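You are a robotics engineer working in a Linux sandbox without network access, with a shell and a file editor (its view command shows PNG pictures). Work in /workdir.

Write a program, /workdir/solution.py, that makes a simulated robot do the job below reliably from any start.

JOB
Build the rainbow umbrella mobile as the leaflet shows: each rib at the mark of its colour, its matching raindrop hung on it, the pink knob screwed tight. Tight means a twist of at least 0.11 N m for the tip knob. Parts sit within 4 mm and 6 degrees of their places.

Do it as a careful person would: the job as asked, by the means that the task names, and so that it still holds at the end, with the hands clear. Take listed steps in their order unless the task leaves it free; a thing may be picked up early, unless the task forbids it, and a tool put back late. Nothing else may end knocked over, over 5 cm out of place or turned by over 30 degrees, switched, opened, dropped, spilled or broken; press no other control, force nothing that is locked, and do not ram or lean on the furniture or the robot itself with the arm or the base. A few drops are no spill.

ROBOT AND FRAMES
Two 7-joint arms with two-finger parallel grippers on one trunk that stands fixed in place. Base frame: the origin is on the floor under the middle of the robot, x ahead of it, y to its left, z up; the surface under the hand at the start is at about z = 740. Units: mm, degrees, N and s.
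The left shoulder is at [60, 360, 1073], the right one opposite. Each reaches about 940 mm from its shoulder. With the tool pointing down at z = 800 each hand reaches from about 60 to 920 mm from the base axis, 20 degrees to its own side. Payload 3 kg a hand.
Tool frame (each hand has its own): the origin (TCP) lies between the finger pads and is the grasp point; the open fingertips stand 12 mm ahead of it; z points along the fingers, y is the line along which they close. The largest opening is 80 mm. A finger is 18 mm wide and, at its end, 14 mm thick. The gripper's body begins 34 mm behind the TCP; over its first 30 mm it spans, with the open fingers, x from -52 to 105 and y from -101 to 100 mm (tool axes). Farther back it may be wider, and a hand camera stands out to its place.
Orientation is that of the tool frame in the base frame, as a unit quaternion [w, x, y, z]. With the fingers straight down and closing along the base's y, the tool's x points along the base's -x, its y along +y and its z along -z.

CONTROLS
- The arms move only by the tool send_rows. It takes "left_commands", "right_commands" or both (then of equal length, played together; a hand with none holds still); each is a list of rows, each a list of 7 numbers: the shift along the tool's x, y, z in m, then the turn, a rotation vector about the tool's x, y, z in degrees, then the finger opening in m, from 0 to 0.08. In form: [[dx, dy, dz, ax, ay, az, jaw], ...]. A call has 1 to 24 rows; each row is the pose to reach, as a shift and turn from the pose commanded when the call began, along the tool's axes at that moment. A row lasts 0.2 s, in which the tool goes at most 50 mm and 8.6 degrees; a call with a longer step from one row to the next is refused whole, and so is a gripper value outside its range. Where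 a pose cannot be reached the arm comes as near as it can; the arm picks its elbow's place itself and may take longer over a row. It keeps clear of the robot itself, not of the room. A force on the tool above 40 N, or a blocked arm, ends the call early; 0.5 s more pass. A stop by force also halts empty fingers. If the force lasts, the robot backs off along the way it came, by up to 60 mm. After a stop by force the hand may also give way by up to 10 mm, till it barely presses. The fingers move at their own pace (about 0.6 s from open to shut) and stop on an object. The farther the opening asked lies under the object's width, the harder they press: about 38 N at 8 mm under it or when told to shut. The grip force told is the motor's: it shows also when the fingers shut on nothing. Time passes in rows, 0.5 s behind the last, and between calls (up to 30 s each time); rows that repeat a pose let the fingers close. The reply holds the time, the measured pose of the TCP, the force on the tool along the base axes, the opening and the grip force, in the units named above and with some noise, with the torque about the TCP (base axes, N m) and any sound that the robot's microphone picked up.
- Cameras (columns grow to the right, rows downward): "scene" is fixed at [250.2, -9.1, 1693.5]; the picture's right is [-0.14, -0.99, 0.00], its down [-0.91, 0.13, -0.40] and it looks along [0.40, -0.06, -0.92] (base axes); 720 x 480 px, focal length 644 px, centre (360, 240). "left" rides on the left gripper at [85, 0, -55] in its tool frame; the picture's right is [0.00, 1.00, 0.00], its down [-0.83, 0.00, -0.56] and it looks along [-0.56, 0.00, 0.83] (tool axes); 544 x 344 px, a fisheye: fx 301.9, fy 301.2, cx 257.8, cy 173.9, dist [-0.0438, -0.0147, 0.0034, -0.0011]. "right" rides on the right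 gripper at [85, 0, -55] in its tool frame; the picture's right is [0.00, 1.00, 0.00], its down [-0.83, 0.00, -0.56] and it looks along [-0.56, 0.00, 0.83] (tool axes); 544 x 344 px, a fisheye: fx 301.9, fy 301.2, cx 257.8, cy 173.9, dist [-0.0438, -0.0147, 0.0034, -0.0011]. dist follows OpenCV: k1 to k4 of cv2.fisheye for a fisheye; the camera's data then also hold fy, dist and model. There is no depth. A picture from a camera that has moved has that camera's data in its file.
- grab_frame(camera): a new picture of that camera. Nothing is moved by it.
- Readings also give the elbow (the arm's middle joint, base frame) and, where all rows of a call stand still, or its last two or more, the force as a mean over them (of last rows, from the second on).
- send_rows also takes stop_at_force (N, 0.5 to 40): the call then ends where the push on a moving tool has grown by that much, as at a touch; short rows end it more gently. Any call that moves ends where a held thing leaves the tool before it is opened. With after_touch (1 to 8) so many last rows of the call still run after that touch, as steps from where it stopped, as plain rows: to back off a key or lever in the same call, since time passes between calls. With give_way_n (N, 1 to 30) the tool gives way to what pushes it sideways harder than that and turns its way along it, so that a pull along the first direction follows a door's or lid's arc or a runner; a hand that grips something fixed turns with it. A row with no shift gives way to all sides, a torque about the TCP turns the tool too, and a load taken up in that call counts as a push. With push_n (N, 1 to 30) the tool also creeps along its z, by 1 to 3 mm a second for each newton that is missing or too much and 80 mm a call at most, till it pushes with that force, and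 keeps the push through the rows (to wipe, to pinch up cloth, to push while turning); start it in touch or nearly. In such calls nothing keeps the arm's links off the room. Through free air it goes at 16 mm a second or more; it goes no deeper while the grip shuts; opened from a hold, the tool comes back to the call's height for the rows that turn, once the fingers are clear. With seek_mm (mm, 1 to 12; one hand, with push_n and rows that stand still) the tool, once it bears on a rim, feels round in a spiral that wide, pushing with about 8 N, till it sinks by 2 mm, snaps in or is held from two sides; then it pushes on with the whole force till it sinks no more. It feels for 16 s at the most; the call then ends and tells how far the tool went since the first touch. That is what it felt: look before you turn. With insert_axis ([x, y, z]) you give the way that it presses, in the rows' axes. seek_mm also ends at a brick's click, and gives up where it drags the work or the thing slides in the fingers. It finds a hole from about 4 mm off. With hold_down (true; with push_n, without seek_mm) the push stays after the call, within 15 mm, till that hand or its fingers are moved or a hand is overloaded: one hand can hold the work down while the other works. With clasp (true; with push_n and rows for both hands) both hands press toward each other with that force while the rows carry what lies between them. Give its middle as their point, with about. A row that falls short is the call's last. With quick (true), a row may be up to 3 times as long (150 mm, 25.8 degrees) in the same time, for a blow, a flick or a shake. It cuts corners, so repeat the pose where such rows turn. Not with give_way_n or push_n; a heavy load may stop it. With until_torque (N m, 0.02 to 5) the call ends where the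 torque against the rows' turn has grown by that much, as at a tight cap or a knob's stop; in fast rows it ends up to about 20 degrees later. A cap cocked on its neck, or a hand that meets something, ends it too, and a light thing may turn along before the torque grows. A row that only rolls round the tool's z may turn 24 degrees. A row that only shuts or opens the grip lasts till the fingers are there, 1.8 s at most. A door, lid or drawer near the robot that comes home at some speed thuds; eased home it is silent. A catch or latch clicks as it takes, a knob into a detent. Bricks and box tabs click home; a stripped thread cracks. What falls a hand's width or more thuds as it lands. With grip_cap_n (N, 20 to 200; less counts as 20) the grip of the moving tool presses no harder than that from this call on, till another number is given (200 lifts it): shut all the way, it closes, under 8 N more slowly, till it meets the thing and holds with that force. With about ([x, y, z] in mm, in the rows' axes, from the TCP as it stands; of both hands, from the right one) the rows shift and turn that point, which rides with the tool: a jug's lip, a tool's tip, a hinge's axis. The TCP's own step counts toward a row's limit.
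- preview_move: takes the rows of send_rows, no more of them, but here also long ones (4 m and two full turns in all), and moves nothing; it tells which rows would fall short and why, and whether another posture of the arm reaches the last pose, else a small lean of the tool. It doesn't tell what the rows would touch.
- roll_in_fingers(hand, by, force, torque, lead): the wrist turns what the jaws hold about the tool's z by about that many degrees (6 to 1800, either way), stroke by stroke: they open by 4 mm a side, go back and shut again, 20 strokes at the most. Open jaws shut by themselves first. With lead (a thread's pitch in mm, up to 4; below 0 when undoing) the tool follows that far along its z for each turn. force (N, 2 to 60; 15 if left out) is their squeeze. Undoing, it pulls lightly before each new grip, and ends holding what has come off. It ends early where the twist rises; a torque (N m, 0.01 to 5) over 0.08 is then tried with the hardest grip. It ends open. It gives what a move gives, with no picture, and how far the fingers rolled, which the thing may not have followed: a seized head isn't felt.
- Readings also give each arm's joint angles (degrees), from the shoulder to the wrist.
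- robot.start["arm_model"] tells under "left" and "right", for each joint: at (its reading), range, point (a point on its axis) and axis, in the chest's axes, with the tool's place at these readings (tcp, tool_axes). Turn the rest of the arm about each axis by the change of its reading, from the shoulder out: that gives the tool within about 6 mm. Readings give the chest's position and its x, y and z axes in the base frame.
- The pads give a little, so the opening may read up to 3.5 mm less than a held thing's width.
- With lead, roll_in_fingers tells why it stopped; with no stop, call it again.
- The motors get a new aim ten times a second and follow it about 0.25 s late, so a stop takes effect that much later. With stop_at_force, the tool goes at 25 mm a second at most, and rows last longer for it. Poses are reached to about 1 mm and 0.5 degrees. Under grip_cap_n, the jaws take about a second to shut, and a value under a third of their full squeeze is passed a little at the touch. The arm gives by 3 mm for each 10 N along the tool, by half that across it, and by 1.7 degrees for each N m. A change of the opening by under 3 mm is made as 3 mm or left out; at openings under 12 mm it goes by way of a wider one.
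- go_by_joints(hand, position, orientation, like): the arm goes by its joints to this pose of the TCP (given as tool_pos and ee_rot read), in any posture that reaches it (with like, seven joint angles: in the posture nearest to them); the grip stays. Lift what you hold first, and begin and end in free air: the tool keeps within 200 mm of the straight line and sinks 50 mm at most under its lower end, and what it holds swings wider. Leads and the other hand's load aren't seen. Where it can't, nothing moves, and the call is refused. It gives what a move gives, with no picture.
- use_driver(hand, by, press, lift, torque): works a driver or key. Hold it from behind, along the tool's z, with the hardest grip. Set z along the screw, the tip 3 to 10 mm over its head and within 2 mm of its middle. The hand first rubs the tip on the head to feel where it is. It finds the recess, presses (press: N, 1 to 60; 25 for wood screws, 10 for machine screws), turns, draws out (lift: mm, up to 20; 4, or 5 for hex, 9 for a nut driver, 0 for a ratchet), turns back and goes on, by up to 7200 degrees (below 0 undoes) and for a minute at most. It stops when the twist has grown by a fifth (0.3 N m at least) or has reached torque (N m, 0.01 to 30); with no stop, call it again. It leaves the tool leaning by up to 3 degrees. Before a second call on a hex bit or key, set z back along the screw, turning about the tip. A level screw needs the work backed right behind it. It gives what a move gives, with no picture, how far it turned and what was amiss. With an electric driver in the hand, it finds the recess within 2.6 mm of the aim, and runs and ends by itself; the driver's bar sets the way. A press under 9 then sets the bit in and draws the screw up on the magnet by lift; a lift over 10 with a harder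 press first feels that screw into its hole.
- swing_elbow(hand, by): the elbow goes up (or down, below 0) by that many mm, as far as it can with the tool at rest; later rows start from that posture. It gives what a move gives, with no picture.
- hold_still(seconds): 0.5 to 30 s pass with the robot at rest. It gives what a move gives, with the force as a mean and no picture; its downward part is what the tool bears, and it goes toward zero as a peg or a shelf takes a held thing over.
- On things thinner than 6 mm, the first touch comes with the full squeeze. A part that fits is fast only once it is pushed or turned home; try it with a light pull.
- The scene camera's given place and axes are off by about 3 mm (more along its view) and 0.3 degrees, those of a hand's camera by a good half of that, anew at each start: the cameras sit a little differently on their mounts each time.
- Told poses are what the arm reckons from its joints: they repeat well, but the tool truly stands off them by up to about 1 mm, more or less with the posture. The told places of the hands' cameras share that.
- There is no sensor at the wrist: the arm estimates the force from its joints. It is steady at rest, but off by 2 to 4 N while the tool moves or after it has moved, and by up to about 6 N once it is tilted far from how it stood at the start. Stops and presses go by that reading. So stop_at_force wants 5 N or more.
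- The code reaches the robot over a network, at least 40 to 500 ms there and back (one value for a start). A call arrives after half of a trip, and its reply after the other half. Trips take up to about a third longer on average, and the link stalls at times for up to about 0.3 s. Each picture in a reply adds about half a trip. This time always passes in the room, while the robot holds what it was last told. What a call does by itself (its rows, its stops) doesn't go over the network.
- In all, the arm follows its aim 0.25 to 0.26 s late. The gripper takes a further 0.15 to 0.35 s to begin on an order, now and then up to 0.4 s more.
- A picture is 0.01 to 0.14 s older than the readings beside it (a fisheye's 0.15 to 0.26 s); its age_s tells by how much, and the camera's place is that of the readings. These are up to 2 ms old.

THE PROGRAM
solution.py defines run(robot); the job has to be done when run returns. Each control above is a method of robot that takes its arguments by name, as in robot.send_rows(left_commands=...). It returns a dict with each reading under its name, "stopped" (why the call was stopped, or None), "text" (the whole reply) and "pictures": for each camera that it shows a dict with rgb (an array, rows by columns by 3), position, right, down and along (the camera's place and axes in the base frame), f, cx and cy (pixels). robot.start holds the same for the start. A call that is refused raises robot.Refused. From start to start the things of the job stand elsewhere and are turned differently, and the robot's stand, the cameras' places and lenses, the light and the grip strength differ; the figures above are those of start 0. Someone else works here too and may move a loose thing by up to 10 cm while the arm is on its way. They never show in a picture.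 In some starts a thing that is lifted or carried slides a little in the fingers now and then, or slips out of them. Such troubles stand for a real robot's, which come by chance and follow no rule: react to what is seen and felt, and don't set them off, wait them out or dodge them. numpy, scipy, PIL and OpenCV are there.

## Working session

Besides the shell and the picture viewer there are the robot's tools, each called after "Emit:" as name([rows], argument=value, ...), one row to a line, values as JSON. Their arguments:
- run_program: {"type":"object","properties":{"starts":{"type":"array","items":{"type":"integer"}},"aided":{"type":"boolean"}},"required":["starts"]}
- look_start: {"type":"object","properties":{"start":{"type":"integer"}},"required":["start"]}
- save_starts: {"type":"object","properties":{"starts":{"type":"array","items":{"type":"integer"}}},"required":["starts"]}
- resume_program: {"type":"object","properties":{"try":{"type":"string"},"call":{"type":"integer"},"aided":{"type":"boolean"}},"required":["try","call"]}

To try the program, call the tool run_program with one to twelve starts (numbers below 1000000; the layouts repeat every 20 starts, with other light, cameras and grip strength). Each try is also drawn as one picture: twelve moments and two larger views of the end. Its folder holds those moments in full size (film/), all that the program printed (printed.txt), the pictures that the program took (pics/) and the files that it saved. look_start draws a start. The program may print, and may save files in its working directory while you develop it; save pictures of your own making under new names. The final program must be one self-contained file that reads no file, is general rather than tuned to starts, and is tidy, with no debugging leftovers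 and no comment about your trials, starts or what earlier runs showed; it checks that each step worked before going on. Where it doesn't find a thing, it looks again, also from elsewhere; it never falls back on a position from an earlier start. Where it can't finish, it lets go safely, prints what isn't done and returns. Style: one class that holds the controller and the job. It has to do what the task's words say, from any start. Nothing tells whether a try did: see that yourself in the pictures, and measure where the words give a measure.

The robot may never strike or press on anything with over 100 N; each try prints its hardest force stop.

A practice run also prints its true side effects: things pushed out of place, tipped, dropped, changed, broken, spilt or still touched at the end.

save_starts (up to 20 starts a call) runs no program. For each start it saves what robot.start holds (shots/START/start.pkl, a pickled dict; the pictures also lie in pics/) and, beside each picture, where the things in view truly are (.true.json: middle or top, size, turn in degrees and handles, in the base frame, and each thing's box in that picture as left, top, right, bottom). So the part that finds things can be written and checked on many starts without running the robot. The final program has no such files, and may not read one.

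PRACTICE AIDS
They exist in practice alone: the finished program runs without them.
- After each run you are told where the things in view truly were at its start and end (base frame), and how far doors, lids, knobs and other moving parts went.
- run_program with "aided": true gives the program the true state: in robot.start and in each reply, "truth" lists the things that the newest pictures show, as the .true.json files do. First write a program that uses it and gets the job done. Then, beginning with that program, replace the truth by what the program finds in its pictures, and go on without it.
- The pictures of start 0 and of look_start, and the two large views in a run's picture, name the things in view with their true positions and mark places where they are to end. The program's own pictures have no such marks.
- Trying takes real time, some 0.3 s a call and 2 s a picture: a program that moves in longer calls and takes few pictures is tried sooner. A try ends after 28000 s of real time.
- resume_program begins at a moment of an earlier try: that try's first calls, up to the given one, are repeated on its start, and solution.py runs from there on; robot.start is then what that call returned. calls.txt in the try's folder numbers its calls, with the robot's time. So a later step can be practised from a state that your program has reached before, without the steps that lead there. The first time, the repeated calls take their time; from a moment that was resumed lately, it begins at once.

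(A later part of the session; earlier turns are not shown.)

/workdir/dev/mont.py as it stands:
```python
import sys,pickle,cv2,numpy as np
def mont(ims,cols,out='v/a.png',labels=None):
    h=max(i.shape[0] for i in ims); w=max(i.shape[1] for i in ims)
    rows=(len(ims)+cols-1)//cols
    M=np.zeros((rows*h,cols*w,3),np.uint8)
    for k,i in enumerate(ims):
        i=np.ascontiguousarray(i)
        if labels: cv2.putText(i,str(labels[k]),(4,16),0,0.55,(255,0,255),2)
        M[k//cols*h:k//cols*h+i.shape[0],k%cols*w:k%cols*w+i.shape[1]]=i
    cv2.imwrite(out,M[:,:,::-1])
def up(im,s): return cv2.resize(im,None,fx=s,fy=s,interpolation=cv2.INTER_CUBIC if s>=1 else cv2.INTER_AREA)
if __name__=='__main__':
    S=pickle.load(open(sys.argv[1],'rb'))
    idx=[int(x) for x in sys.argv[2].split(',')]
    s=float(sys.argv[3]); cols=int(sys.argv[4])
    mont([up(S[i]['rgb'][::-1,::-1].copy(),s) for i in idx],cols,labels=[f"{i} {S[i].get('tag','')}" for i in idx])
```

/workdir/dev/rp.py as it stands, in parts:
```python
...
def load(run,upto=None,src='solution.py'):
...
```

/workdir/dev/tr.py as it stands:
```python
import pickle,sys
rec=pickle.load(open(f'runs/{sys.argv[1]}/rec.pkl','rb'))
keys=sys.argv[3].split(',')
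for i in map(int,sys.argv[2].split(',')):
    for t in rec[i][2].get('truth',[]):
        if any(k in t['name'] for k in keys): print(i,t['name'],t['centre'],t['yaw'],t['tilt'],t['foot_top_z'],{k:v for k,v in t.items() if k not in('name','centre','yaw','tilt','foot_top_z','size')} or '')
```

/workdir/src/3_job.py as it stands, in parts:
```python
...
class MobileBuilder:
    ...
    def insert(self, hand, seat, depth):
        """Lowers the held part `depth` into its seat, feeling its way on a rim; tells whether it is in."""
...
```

```bash
cd /workdir && python3 - <<'E'
import sys; sys.path.insert(0,'dev')
from mont import *
import pickle
ims=[];lab=[]
for run,ids in(('016_start317',[266,268,274,276]),('016_start305',[291,293,297])):
    rec=pickle.load(open(f'runs/{run}/rec.pkl','rb'))
    for i in ids:
        p=rec[i][2]['pictures'][rec[i][1]['camera']]['rgb'][::-1,::-1]
        ims.append(up(p[40:300,170:400].copy(),1.7)); lab.append(i)
mont(ims,4,labels=lab)
E
python3 dev/tr.py 016_start305 291,293,297 drop,rib,stand | grep -E "stand|\[5[01][0-9].0, [0-9]+.0, [89][0-9][0-9]|rib.* 10[0-9].0 "; awk '/===== hang_raindrop orange/,/===== xx/' runs/016_start305/log.txt | grep -v "share 0.[0-4]" | sed 's/ M [-0-9.]*//; s/ t [0-9.]* *$//' | grep -E "fit.*(rib|raindrop)|far|stop_at|PRINT" | cut -c1-130 | sed -n '11,28p'
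```

```text
291 mobile stand [533.0, -38.0, 824.0] -63.0 0 [740.0, 907.0] 
291 umbrella rib [519.0, 23.0, 850.0] 103.0 1 [813.0, 886.0] 
291 raindrop pendant [504.0, 94.0, 977.0] -166.0 2 [935.0, 1018.0] 
293 mobile stand [533.0, -38.0, 824.0] -63.0 0 [740.0, 907.0] 
293 umbrella rib [519.0, 23.0, 850.0] 103.0 1 [813.0, 886.0] 
293 raindrop pendant [503.0, 83.0, 829.0] -167.0 15 [789.0, 870.0] 
297 mobile stand [535.0, -45.0, 824.0] -63.0 0 [740.0, 907.0] 
297 umbrella rib [521.0, 16.0, 850.0] 103.0 1 [813.0, 886.0] 
297 raindrop pendant [506.0, 69.0, 830.0] -167.0 16 [789.0, 871.0] 
PRINT orange raindrop: the orange raindrop did not go over its hook
   fit182 raindrop 1 x1 v1 d [ 1.5  -0.05  0.95 -0.01  9.37  0.  ] share 0.95 n 80 at [ 546.1 -156.8 1019.1  179.8   -9.4 -179.8]
   fit183 raindrop 1 x1 v1 d [ 1.46 -0.05  0.94 -0.01 -0.57  0.01] share 0.95 n 80 at [ 546.1 -156.8 1019.1  179.9    0.6 -179.8]
   fit184 raindrop 1 x1 v1 d [  1.43  -0.04   0.94  -0.01 -10.53   0.01] share 0.95 n 80 at [ 546.2 -156.8 1019.1  179.9   10.5 -1
   fit185 raindrop 1 x1 v1 d [  1.62  -0.12   0.89   0.   -20.65  -0.01] share 0.95 n 92 at [ 546.  -156.9 1019.1  180.    20.7 -1
   far end [-1.05  0.   -0.56]
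   far end [0.07 0.   0.04]
   fit190 rib 1 x1 v1 d [-1.03 -0.2   0.04  0.19 -1.34 -1.16] share 0.92 n 128 at [529.1 -24.1 828.2 103.5   0.2   0.2]
   fit191 rib 1 x1 v2 d [-1.04 -0.48 -0.12  0.08 -1.31 -1.  ] share 0.89 n 261 at [529.4 -24.1 828.  103.6   0.2   0.1]
   far end [0.04 0.   0.02]
#314 send r 3 {'stop_at_force': 8.0} p [504.2  82.6 866. ] F [-0.3  0.7  0.2] w 4.0
#316 send r 14 {'stop_at_force': 6.0} p [508.1  66.7 867.1] F [-1.2  1.1 -1.9] w 4.0 t 995.8 STOP stopped in row 14 (right hand): 
   fit192 rib 1 x1 v1 d [-11.53  -0.19  -0.04  -0.09  -0.13  -0.71] share 0.74 n 80 at [532.3 -35.2 828.  102.9   0.1   0. ]
PRINT orange raindrop: the orange raindrop did not go over its hook
   fit196 raindrop 1 x1 v1 d [ 0.58 -0.02  0.28 -0.01 10.17  0.  ] share 1.00 n 84 at [ 547.4 -156.6 1019.3  180.   -10.1  180. ]
   fit197 raindrop 1 x1 v1 d [ 0.55 -0.02  0.27 -0.01  0.2   0.01] share 1.00 n 84 at [ 547.5 -156.6 1019.3  180.    -0.1  180. ]
   fit198 raindrop 1 x1 v1 d [ 0.52 -0.01  0.27 -0.01 -9.76  0.01] share 0.99 n 83 at [ 547.5 -156.6 1019.3  180.     9.9  180. ]
   far end [-1.1  -0.   -0.58]
```

View /workdir/v/a.png

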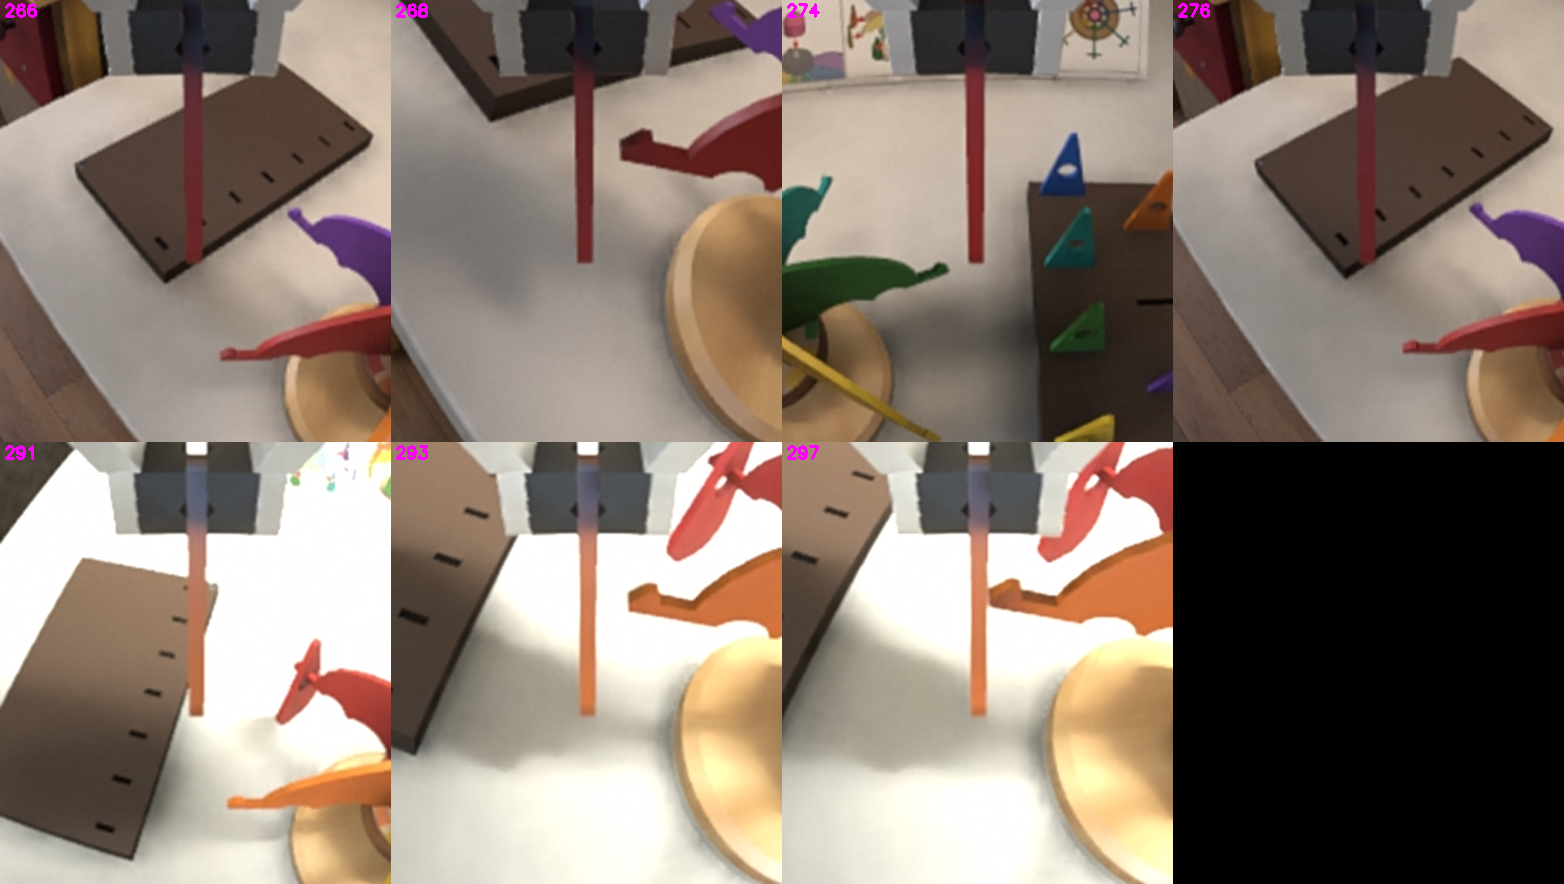

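```bash
cd /workdir; wc -l src/*.py dev/*.py; cat src/1_geometry.py
```

```text
   240 src/1_geometry.py
   288 src/2_vision.py
   699 src/3_job.py
    50 dev/base.py
    69 dev/cal1.py
    37 dev/cal2.py
    18 dev/ds.py
    32 dev/e1.py
    52 dev/e2.py
    51 dev/e3.py
     8 dev/e4.py
     7 dev/ed.py
    15 dev/f1.py
    16 dev/fe.py
    20 dev/fin.py
    27 dev/geo.py
    83 dev/hook.py
     6 dev/jn.py
    33 dev/k1.py
    12 dev/k2.py
    18 dev/lay.py
    16 dev/mont.py
    42 dev/o1.py
    10 dev/o2.py
    18 dev/ov.py
    12 dev/plan.py
    32 dev/ref1.py
    32 dev/ref2.py
    45 dev/ref3.py
    37 dev/ref4.py
    18 dev/ref5.py
    14 dev/rg.py
    12 dev/rh.py
    43 dev/rp.py
    26 dev/slides.py
     7 dev/t0.py
    27 dev/t1.py
    19 dev/t2.py
    11 dev/t3.py
    18 dev/t4.py
    15 dev/t5.py
     6 dev/tr.py
    98 dev/x1.py
   119 dev/x2.py
     8 dev/x3.py
    19 dev/x4.py
    21 dev/x5.py
    32 dev/x6.py
    21 dev/yw.py
  2559 total
"""Builds the rainbow umbrella mobile: ribs, crown ring, knob, raindrops.

Everything is found with the two hand cameras. Outline models of the parts are fitted to the
edges in the pictures, first coarsely from above and then from close by before each grip and
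each placing. Poses are 4 x 4 matrices; units are mm, degrees, N and s.
"""
import cv2
import numpy as np
from numpy.linalg import inv, norm
from scipy.optimize import linear_sum_assignment
from scipy.spatial.transform import Rotation


# ------------------------------------------------------------------ poses

def shift(x=0.0, y=0.0, z=0.0):
    pose = np.eye(4)
    pose[:3, 3] = x, y, z
    return pose


def turn(x=0.0, y=0.0, z=0.0):
    """The pose turned by the rotation vector x, y, z."""
    pose = np.eye(4)
    pose[:3, :3] = Rotation.from_rotvec([x, y, z], degrees=True).as_matrix()
    return pose


def twist(step):
    return shift(*step[:3]) @ turn(*step[3:])


def untwist(pose):
    return np.r_[pose[:3, 3], Rotation.from_matrix(pose[:3, :3]).as_rotvec(degrees=True)]


def carry(pose, points):
    return np.asarray(points, float) @ pose[:3, :3].T + pose[:3, 3]


def spot(pose):
    return pose[:3, 3]


def bearing(vector):
    return np.degrees(np.arctan2(vector[1], vector[0]))


def wrap(angle, middle=0.0):
    return (angle - middle + 180.0) % 360.0 - 180.0 + middle


def lean(pose):
    """The angle between a pose's z and the vertical."""
    return np.degrees(np.arccos(np.clip(abs(pose[2, 2]), 0.0, 1.0)))


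def unit(vectors):
    return vectors / np.maximum(norm(vectors, axis=-1, keepdims=True), 1e-9)


def arc(x, z, radius, first, last, count):
    angles = np.radians(np.linspace(first, last, count))
    return [(x + radius * np.cos(a), z + radius * np.sin(a)) for a in angles]


DOWN = turn(y=180.0)        # fingers down, hand camera toward the robot


# ------------------------------------------------------------------ shapes
# A shape has edge samples (point, tangent, the normals of the two faces that meet there and
# the outward direction), solids that hide what lies behind them, and points on its skin.

def shape(edges=(), solids=(), skin=()):
    return {"edges": np.array(edges, float).reshape(-1, 5, 3), "solids": list(solids),
            "skin": np.array(skin, float).reshape(-1, 3)}


def box(low, high):
    """A solid: its pose, its corners and no outline."""
    return np.eye(4), np.minimum(low, high), np.maximum(low, high), None


def prism(loops, half, pose=np.eye(4)):
    """A solid with an outline in x and z (four cells a mm) that reaches `half` along y."""
    low, high = np.min(loops[0], 0), np.max(loops[0], 0)
    cells = np.zeros(np.ceil((high - low)[::-1] * 4 + 1).astype(int), np.uint8)
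    cv2.fillPoly(cells, [np.int32(np.round((np.array(p) - low) * 4)) for p in loops], 1)
    return pose, np.array([low[0], -half, low[1]]), np.array([high[0], half, high[1]]), cells


def cylinder(radius, bottom, top):
    return prism([arc(0, 0, radius, 0, 360, 33)], (top - bottom) / 2,
                 shift(z=(top + bottom) / 2) @ turn(x=90))


def along(a, b, step):
    """Points on a line, each in the middle of a piece about `step` long."""
    a, b = np.array(a, float), np.array(b, float)
    count = max(1, round(norm(b - a) / step))
    return [a + (b - a) * (k + 0.5) / count for k in range(count)]


def marking(a, b, outward, facing, step=1.5):
    """Edge samples of a line that shows wherever it isn't hidden."""
    tangent, facing = unit(np.subtract(b, a)), np.array(facing, float)
    return [(p, tangent, facing, -facing, outward) for p in along(a, b, step)]


def plate(loops, half=2.0):
    """A flat part: an outline (counterclockwise) with holes (clockwise) in x and z."""
    edges, y = [], np.array([0.0, 1.0, 0.0])
    for loop in loops:
        corners = np.array([(x, 0.0, z) for x, z in loop])
        tangents = unit(np.roll(corners, -1, 0) - corners)
        walls = np.cross(y, tangents)
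        for k, (a, b) in enumerate(zip(corners, np.roll(corners, -1, 0))):
            for p in along(a, b, 2.0):
                edges += [(p + side * half * y, tangents[k], walls[k], side * y, walls[k] + side * y)
                          for side in (-1, 1)]
            if walls[k] @ tangents[k - 1] > 0.05:
                edges += [(a + part * half * y, y, walls[k - 1], walls[k], walls[k - 1] + walls[k])
                          for part in (-0.45, -0.15, 0.15, 0.45)]
    skin = np.array([edge[0] for edge in edges])[::3]
    return shape(edges, [prism(loops, half)], skin)


def lathe(profile, solids, facets=48):
    """A round part: a profile (radius, height), counterclockwise, turned about z."""
    edges, corners = [], np.array([(r, 0.0, z) for r, z in profile])
    tangents = unit(np.diff(corners, axis=0))
    walls = np.cross([0.0, 1.0, 0.0], tangents)
    before, after = turn(z=-180 / facets), turn(z=180 / facets)
    for k, wall in enumerate(walls):
        edges += [(p, tangents[k], carry(before, wall), carry(after, wall), wall)
                  for p in along(corners[k], corners[k + 1], 1.5)]
        if k:
            edges.append((corners[k], (0, 1, 0), walls[k - 1], wall, walls[k - 1] + wall))
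    edges = np.concatenate([carry(turn(z=360 * k / facets), edges) for k in range(facets)])
    return shape(edges, solids, edges[::7, 0])


def hole_shape():
    """The crown ring's hole, which shows as a darker spot."""
    rim = marking((3.25, -0.5, RING_HEIGHT), (3.25, 0.5, RING_HEIGHT), (1, 0, 0), (0, 0, 1))
    return shape([carry(turn(z=angle), rim) for angle in range(0, 360, 20)])


def ring_shape():
    """The crown ring, from the middle of its bottom."""
    ring = lathe([(0, 0), (RING_RADIUS, 0), (RING_RADIUS, RING_HEIGHT), (0, RING_HEIGHT)],
                 [cylinder(RING_RADIUS - 0.2, 0, RING_HEIGHT - 0.1)])
    return {**ring, "edges": np.concatenate([ring["edges"], hole_shape()["edges"]])}


def hub_shape():
    """The stand, from the middle of its hub's top; x points at the red mark."""
    up, edges, tones = (0, 0, 1), [], []
    inner, outer, half = SLOT_RADIUS - 6.6, SLOT_RADIUS + 6.6, 2.75
    slot = marking((inner, -1.5, 0), (inner, 1.5, 0), (-1, 0, 0), up, 1.0)
    mark = []
    for side in (-1, 1):
        slot += marking((inner + 1, side * half, 0), (outer - 1, side * half, 0), (0, side, 0), up)
        mark += list(carry(turn(z=side * 21.75), marking((30, 0, 0), (36, 0, 0), (0, side, 0), up)))
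    for angle in (-19, -16, -13, -10, 10, 13, 16, 19):
        mark += list(carry(turn(z=angle), marking((28.7, -1, 0), (28.7, 1, 0), (-1, 0, 0), up, 2)))
    for k in range(7):
        edges += list(carry(turn(z=k * SECTOR), slot + mark))
        tones += [DARK] * len(slot) + [k] * len(mark)
    drums = [(65, -88, -74), (38, -16, -0.5), (7, 0, POST_TOP), (2.5, POST_TOP, STUD_TOP)]
    skin = [(x, y, top) for radius, _, top in drums for x, y in arc(0, 0, radius, 0, 345, 24)]
    return {**shape(edges, [cylinder(*drum) for drum in drums[1:]], skin), "tones": np.array(tones)}


def pads_shape(opening):
    """The black finger pads in the tool frame."""
    edges, front = [], (1, 0, 0)
    for side in (-1, 1):
        def y(depth):
            return side * (opening / 2 + depth)
        edges += marking((8.8, y(9.4), -3), (8.8, y(9.4), 9), (0, side, 0), front, 0.8)
        edges += marking((8.8, y(2), 10.45), (8.8, y(8), 10.45), (0, 0, 1), front, 0.8)
        edges += marking((-7, y(8.3), -4.3), (7, y(8.3), -4.3), (0, side, 0), (0, 0, -1), 1.2)
        edges += marking((-8.8, y(2), -4.3), (-8.8, y(7), -4.3), (-1, 0, 0), (0, 0, -1), 0.8)
    return shape(edges)


def hand_shape(opening):
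    """The gripper with its camera, as boxes in the tool frame."""
    solids = [box((-27, -102, -130), (27, 102, -34)), box((-53, -22, -130), (0, 22, -42)),
              box((-56, -56, -260), (56, 56, -105))]
    for side in (-1, 1):
        gap = side * opening / 2
        solids += [box((-9.5, gap, -5), (9.5, gap + side * 14.5, 12.5)),
                   box((-10, gap + side * 7, -12), (10, gap + side * 20, -3)),
                   box((-11.5, gap + side * 10, -36), (11.5, gap + side * 26, -12))]
    return shape(solids=solids + [box((30, -19, -110), (106, 19, -38))])


def rack_shape(length, width):
    x, y = np.meshgrid(np.linspace(-length / 2, length / 2, 25), np.linspace(-width / 2, width / 2, 13))
    return shape(solids=[box((-length / 2, -width / 2, -RACK_HEIGHT), (length / 2, width / 2, 0))],
                 skin=np.stack([x, y, 0 * x], -1))


COLOURS = ("red", "orange", "yellow", "green", "teal", "blue", "purple")   # round the hub
HUES = np.array([1.0, 25.0, 48.0, 117.0, 178.0, 222.0, 268.0, 338.0])      # these and pink
PINK, DARK = 7, 8

TABLE = 740.0
RACK_HEIGHT = 17.0
HUB_TOP = TABLE + 88.0
POST_TOP, RING_SEAT, KNOB_SEAT, STUD_TOP = 57.0, 58.0, 70.0, 79.0      # over the hub
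SLOT_RADIUS = 21.0
SECTOR = 360.0 / 7
TAB_DEPTH = 14.0
RING_RADIUS, RING_HEIGHT = 18.5, 12.0

# A rib: from the middle of its tab's root, x toward the hook. A raindrop: from its hole.
RIB_OUTLINE = [(-12, 0), (-6, 0), (-6, -12.6), (-4.6, -TAB_DEPTH), (4.6, -TAB_DEPTH), (6, -12.6), (6, 0),
               (15.4, 0), (18.5, 3.7), (23.2, 6.7), (30, 8.1), (37.3, 7.2), (43, 4.3), (46.4, 0), (49.3, 0),
               (52, 3.4), (57.4, 5.1), (63, 3.9), (66.8, 0), (91.9, 0), (93, 3), (89, 8.4), (86.4, 8.5),
               (85.4, 5), (75.8, 5), (73.4, 13), (70.2, 19.7), (65.2, 26.6), (60.1, 32), (49.9, 39.9),
               (39.6, 45.6), (29.4, 49.9), (19.2, 53), (9, 55.4), (-1.3, 57.1), (-12, 58)]
DROP_OUTLINE = arc(0, -27, 18, 166, 374, 19) + arc(0, 35.5, 2.7, 14, 166, 4)
SHAPES = {
    "rib": plate([RIB_OUTLINE]),
    "raindrop": plate([DROP_OUTLINE, arc(0, 0, 7.3, 360, 20, 18)]),
    "ring": ring_shape(),
    "knob": lathe([(0, 0), (12.9, 0), (12.9, 12.9), (12, 16.4), (9.1, 20.3), (4.8, 23), (0, 24)],
                  [cylinder(12.7, 0, 13), cylinder(8, 13, 20)]),
    "stand": hub_shape(),
    "rib rack": rack_shape(234, 124),
    "raindrop rack": rack_shape(213, 114),
}
# Where the parts stand in their racks, from the middle of the rack's top.
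RACK_PLACES = {
    "rib": [shift(35 * k, -42.5, 0) @ turn(z=90) for k in range(-3, 4)],
    "raindrop": [shift(32 * k, 32 if k % 2 else -32, 30) @ turn(z=-90) for k in range(-3, 4)],
}
```

```bash
cd /workdir; cat src/2_vision.py
```

```text
# ------------------------------------------------------------------ pictures
# A view is a white-balanced picture with its lens and the poses of its camera and its hand.
# A thing is a dict with a shape, a pose and a tone (a colour's index, PINK or DARK).

CAMERA = shift(85.0, 0.0, -54.65) @ turn(y=-34.25) @ turn(z=90.0)      # in the tool frame


def thing(form, pose, tone=None):
    return {"shape": form, "pose": pose, "tone": tone}


def project(view, points):
    """Pixel places of points in a fisheye picture."""
    x, y, z = np.moveaxis(carry(inv(view["pose"]), points), -1, 0)
    radius = np.maximum(np.hypot(x, y), 1e-9)
    angle = np.minimum(np.arctan2(radius, z), 1.3)
    scale = angle * np.polyval([*view["dist"][::-1], 1.0], angle ** 2) / radius
    return np.stack([x * scale, y * scale], -1) * view["focal"] + view["centre"]


def in_picture(view, pixels, border=4):
    size = np.array(view["rgb"].shape[1::-1])
    return ((pixels > border) & (pixels < size - 1 - border)).all(-1) \
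        & (norm(pixels - view["centre"], axis=-1) < 292)


def sample(image, pixels, how=cv2.INTER_LINEAR):
    return cv2.remap(image, pixels.astype(np.float32), None, how, borderMode=cv2.BORDER_REPLICATE)


def hidden(points, eye, things):
    """Which points lie behind the solids of these things, seen from `eye`."""
    behind = np.zeros(len(points), bool)
    for item in things:
        for pose, low, high, cells in item["shape"]["solids"]:
            back = inv(item["pose"] @ pose)
            start, end = carry(back, points), carry(back, eye)
            if np.all((end > low) & (end < high)):
                continue
            ray = end - start + 1e-9
            a, b = (low - start) / ray, (high - start) / ray
            enter = np.maximum(np.minimum(a, b).max(1), 0.0)
            leave = np.minimum(np.maximum(a, b).min(1), 1.0)
            hit = np.flatnonzero((enter < leave) & ~behind)
            if cells is not None and len(hit):
                parts = np.linspace(enter[hit], leave[hit], 14, axis=1)[..., None]
                inside = start[hit, None] + parts * ray[hit, None]
                index = np.round((inside - low) * 4).astype(int)
                hit = hit[cells[index[..., 2], index[..., 0]].any(1)]
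            behind[hit] = True
    return behind


def hue_and_saturation(rgb):
    hsv = cv2.cvtColor(np.clip(rgb, 1.0, None).astype(np.float32), cv2.COLOR_RGB2HSV)
    return hsv[..., 0], hsv[..., 1]


def likeness(rgb, tone):
    """From 0 to 1: how well colours match the hue of a tone."""
    hue, saturation = hue_and_saturation(rgb)
    width = np.array([16.0, 11.0, 13.0, 35.0, 25.0, 22.0, 28.0, 22.0])[tone]
    return np.exp(-(wrap(hue - HUES[tone]) / width) ** 2) * np.clip((saturation - 0.12) / 0.25, 0, 1)


def white_balance(rgb):
    """The colour of the bright, nearly grey and unclipped part of a picture."""
    pixels = cv2.GaussianBlur(rgb.astype(np.float32), (0, 0), 1.0).reshape(-1, 3)
    pixels = pixels[(pixels.max(1) < 250) & (pixels.min(1) > 0.65 * pixels.max(1))]
    pixels = pixels[pixels.min(1) >= np.percentile(pixels.min(1), 60)]
    return np.median(pixels / pixels.mean(1, keepdims=True), 0)


# ------------------------------------------------------------------ fitting outlines

def match_edges(view, item, reach, others):
    """Looks for a thing's outline within `reach` pixels of where its pose puts it.

    Gives the outline's visible points, the pixels by which each moves across the edge for a mm,
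    the distance to the edge found and that edge's weight (0 where there is none).
    """
    form, pose, eye = item["shape"], item["pose"], spot(view["pose"])
    edges = form["edges"] @ pose[:3, :3].T
    edges[:, 0] += spot(pose)
    sight = eye - edges[:, 0]
    keep = (edges[:, 2] * sight).sum(1) * (edges[:, 3] * sight).sum(1) < 0
    keep &= in_picture(view, project(view, edges[:, 0]))
    keep[keep] = ~hidden(edges[keep, 0] + 0.35 * unit(edges[keep, 4]), eye, [item, *others])
    points, tones = edges[keep, 0], np.broadcast_to(form.get("tones", item["tone"]), len(keep))[keep]
    if not len(points):
        return points, points, np.zeros(0), np.zeros(0)
    pixels = project(view, points)
    slope = np.stack([project(view, points + 0.1 * axis) - pixels for axis in np.eye(3)], 2) * 10
    ahead = unit(np.einsum("nij,nj->ni", slope, edges[keep, 1]))
    across = ahead[:, ::-1] * [1, -1]
    across *= np.sign(np.einsum("ni,nij,nj->n", across, slope, edges[keep, 4]))[:, None]

    steps = np.arange(-reach - 2.0, reach + 2.01, 0.5)
    line = pixels[:, None] + steps[:, None] * across[:, None]
    profile = np.mean([sample(view["rgb"], line + k * ahead[:, None], cv2.INTER_CUBIC)
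                       for k in (-0.8, 0.0, 0.8)], 0)
    strength = norm(profile[:, 4:-1] - profile[:, 1:-4], axis=2)
    strength = (strength[:, 1:] + strength[:, :-1]) / 2
    inner, outer = profile[:, :-6], profile[:, 6:]
    dark, tint = (tones == DARK)[:, None], np.minimum(tones, PINK)[:, None]
    darker = (outer.sum(2) - inner.sum(2)) / np.maximum(outer.sum(2), 30.0)
    fitting = np.where(dark, np.clip(2.5 * darker, 0, 1),
                       np.clip(likeness(inner, tint) - 0.8 * likeness(outer, tint), 0, 1))[:, 1:-1]
    before, here, after = strength[:, :-2], strength[:, 1:-1], strength[:, 2:]
    steps = steps[4:-4]
    score = np.sqrt(here) * fitting * ((here >= before) & (here > after) & (here > 7) & (fitting > 0.15))
    best = (score * (1 - 0.5 * (steps / reach) ** 2)).argmax(1)
    at = np.arange(len(best)), best
    bend = np.minimum(before[at] - 2 * here[at] + after[at], -1e-6)
    offset = steps[best] + np.clip(0.25 * (before[at] - after[at]) / bend, -0.25, 0.25)
    return points, np.einsum("ni,nij->nj", across, slope), offset, np.minimum(score[at] / 3.5, 1.0)


def fit(views, items, slack, others=(), reaches=(6, 4, 2.5, 2), frame=None):
    """Moves things as one body till their outlines lie on the edges in the views.

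    `slack` tells how far off the six coordinates of `frame` (else of the first thing) may be.
    Gives the motion in the base frame, the share of the outline found and the points found.
    """
    frame = items[0]["pose"] if frame is None else frame
    stiffness = np.diag(1.0 / np.square(slack))
    step, motion, share, found = np.zeros(6), np.eye(4), 0.0, 0
    for reach in reaches:
        moved = [{**item, "pose": motion @ item["pose"]} for item in items]
        matches = [match_edges(view, item, reach,
                               [*view["hands"], *others, *(m for m in moved if m is not item)])
                   for view in views for item in moved]
        points, slopes, offsets, weights = (np.concatenate(part) for part in zip(*matches))
        if np.count_nonzero(weights) < 8:
            return motion, 0.0, 0
        now = motion @ frame
        rows = np.hstack([slopes @ now[:3, :3],
                          np.radians(np.cross(points - spot(now), slopes) @ now[:3, :3])])
        change = np.zeros(6)
        for scale in np.geomspace(reach, max(0.5, reach / 4), 8):
            weight = weights / (1 + ((offsets - rows @ change) / scale) ** 2) ** 2
            change = np.linalg.solve(rows.T @ (rows * weight[:, None]) + stiffness,
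                                     rows.T @ (weight * offsets) - stiffness @ step)
        step = untwist(twist(step) @ twist(change))
        motion = frame @ twist(step) @ inv(frame)
        found = np.count_nonzero((weights > 0) & (abs(offsets - rows @ change) < 1.0))
        share = found / len(points)
    return motion, share, found


def far_end_shift(view, item):
    """The shift that puts the far end of a held flat part where the hand's camera sees it, if it does."""
    points, slopes, offsets, weights = match_edges(view, item, 9, [])
    across = abs(unit(slopes) @ view["tool"][:3, 1]) < 0.5
    rows = project(view, points)[:, 1]
    end = across & (rows < rows[across].min(initial=1000.0) + 1.5) & (weights > 0.2)
    if np.count_nonzero(end) < 3:
        return None
    return np.median(slopes[end] * (offsets[end] / norm(slopes[end], axis=1) ** 2)[:, None], 0)


# ------------------------------------------------------------------ searching the table

CELL = 2.0
GRID = np.stack(np.meshgrid(np.arange(280, 960, CELL), np.arange(-660, 360, CELL), indexing="ij"), -1)


def plan(view, height):
    """The picture laid out on a level plane, and where it shows that plane."""
    points = np.dstack([GRID, np.full(GRID.shape[:2], height)])
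    pixels, sparse = project(view, points), points[2::4, 2::4]
    behind = hidden(sparse.reshape(-1, 3), spot(view["pose"]), view["hands"]).reshape(sparse.shape[:2])
    behind = cv2.resize(cv2.dilate(behind.astype(np.uint8), np.ones((3, 3))), GRID.shape[1::-1])
    return sample(view["rgb"], pixels), in_picture(view, pixels) & (behind == 0)


def paleness(views, height):
    """Near 0 where some view shows bare table, well below it on dark or coloured things."""
    layers = []
    for view in views:
        rgb, seen = plan(view, height)
        level = np.log(np.maximum(rgb.min(2), 12.0))
        layers.append(np.where(seen, level - np.percentile(level[seen], 75), np.nan))
    return np.array(layers)


def stencil(mask):
    return (mask / mask.sum()).astype(np.float32)


def offsets_within(radius):
    return np.mgrid[-radius:radius + 1:CELL, -radius:radius + 1:CELL]


def smooth(image, kernel):
    return cv2.filter2D(image.astype(np.float32), -1, kernel.astype(np.float32))


def peaks(score, count, area=True, apart=30):
    """The cells with the highest scores, some way apart."""
    score, cells = np.where(area, score, -np.inf), []
    for _ in range(count):
        cells.append(np.unravel_index(score.argmax(), score.shape))
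        score[norm(GRID - GRID[cells[-1]], axis=2) < apart] = -np.inf
    return cells


def rack_guesses(views, form):
    """Dark oblongs of a rack's size with pale table on all four sides."""
    pale = np.nan_to_num(np.fmax.reduce(paleness(views, TABLE + RACK_HEIGHT)), nan=-0.6)
    half, (x, y), scores = form["solids"][0][2], offsets_within(150), []
    yaws = np.arange(-18, 19, 3)
    for yaw in np.radians(yaws):
        u, v = x * np.cos(yaw) + y * np.sin(yaw), y * np.cos(yaw) - x * np.sin(yaw)
        sides = []
        for a, b, length, width in ((u, v, half[0], half[1]), (v, u, half[1], half[0])):
            for sign in (-1, 1):
                band = (abs(b) < width) & (abs(sign * a - length) < 12)
                sides.append(smooth(pale, stencil(band & (sign * a > length))
                                    - stencil(band & (sign * a < length))))
        scores.append(np.mean(sides, 0) + np.min(sides, 0))
    return [shift(*GRID[cell], TABLE + RACK_HEIGHT) @ turn(z=yaws[np.argmax(scores, 0)[cell]])
            for cell in peaks(np.max(scores, 0), 3)]


def tone_maps(views, height):
    """For each tone, how well the views agree that there is something of it at this height."""
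    total, count = 0.0, 0
    for view in views:
        rgb, seen = plan(view, height)
        total, count = total + seen * likeness(rgb, np.arange(8)[:, None, None]), count + seen
    return (total / np.maximum(count, min(2, len(views)))).astype(np.float32)


def pattern_guesses(probes, height, area):
    """Level poses that bring each probe (a map, x, y) onto a high value of its map."""
    best, yaws = np.full(GRID.shape[:2], -np.inf), np.zeros(GRID.shape[:2])
    for yaw in range(0, 360, 5):
        score = sum(np.roll(layer, -np.int32(np.round(carry(turn(z=yaw), (x, y, 0))[:2] / CELL)), (0, 1))
                    for layer, x, y in probes)
        yaws[score > best] = yaw
        best = np.maximum(best, score)
    return [shift(*GRID[cell], height) @ turn(z=yaws[cell]) for cell in peaks(best, 4, area, 12)]


def stand_guesses(views, area, ribs):
    """Poses at which the hub's marks and the mounted ribs show their colours."""
    probes = []
    for height, radii in ((0, (100, 108)), (20, (50, 84)), (44, (20, 54))):
        maps = [cv2.GaussianBlur(layer, (0, 0), 1.0) for layer in tone_maps(views, HUB_TOP + height)]
        places = [(k, radius, 0) for k in ribs for radius in radii]
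        places += [(k, 33, side) for k in range(7) for side in (-14, 14) if height == 0]
        probes += [(maps[k], *carry(turn(z=k * SECTOR + side), (radius, 0, 0))[:2])
                   for k, radius, side in places]
    return pattern_guesses(probes, HUB_TOP, area)


def ring_guesses(views, area):
    """Dark grey discs with pale table all round."""
    x, y = offsets_within(34)
    radius, angle = np.hypot(x, y), np.degrees(np.arctan2(y, x))
    pale = np.nan_to_num(np.fmax.reduce(paleness(views, TABLE + RING_HEIGHT / 2)), nan=-0.6)
    round_it = [smooth(pale, stencil((abs(radius - 27) < 5) & (abs(wrap(angle - a)) < 30)))
                for a in range(0, 360, 60)]
    score = np.sort(round_it, 0)[1] - smooth(pale, stencil(abs(radius - 11) < 5))
    return [shift(*GRID[cell], TABLE) for cell in peaks(score, 8, area)]


def knob_guesses(views, area):
    """Pink blobs."""
    radius = np.hypot(*offsets_within(30))
    score = smooth(tone_maps(views, TABLE + 12)[PINK], stencil(radius < 11) - stencil(abs(radius - 25) < 4))
    return [shift(*GRID[cell], TABLE) for cell in peaks(score, 4, area)]


def face_tones(views, item, others):
    """How well the visible face of a flat part matches each of the seven colours."""
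    outline = item["shape"]["skin"] * [1, 0, 1]
    middle = outline.mean(0) + [0, 0, 12]
    points, votes = carry(item["pose"], middle + 0.75 * (outline - middle)), []
    for view in views:
        pixels = project(view, points)
        seen = in_picture(view, pixels) & ~hidden(points, spot(view["pose"]), [*view["hands"], *others])
        if seen.any():
            votes.append(likeness(sample(view["rgb"], pixels[None, seen]), np.arange(7)[:, None]))
    return np.hstack(votes).mean(1) if votes else np.zeros(7)
```

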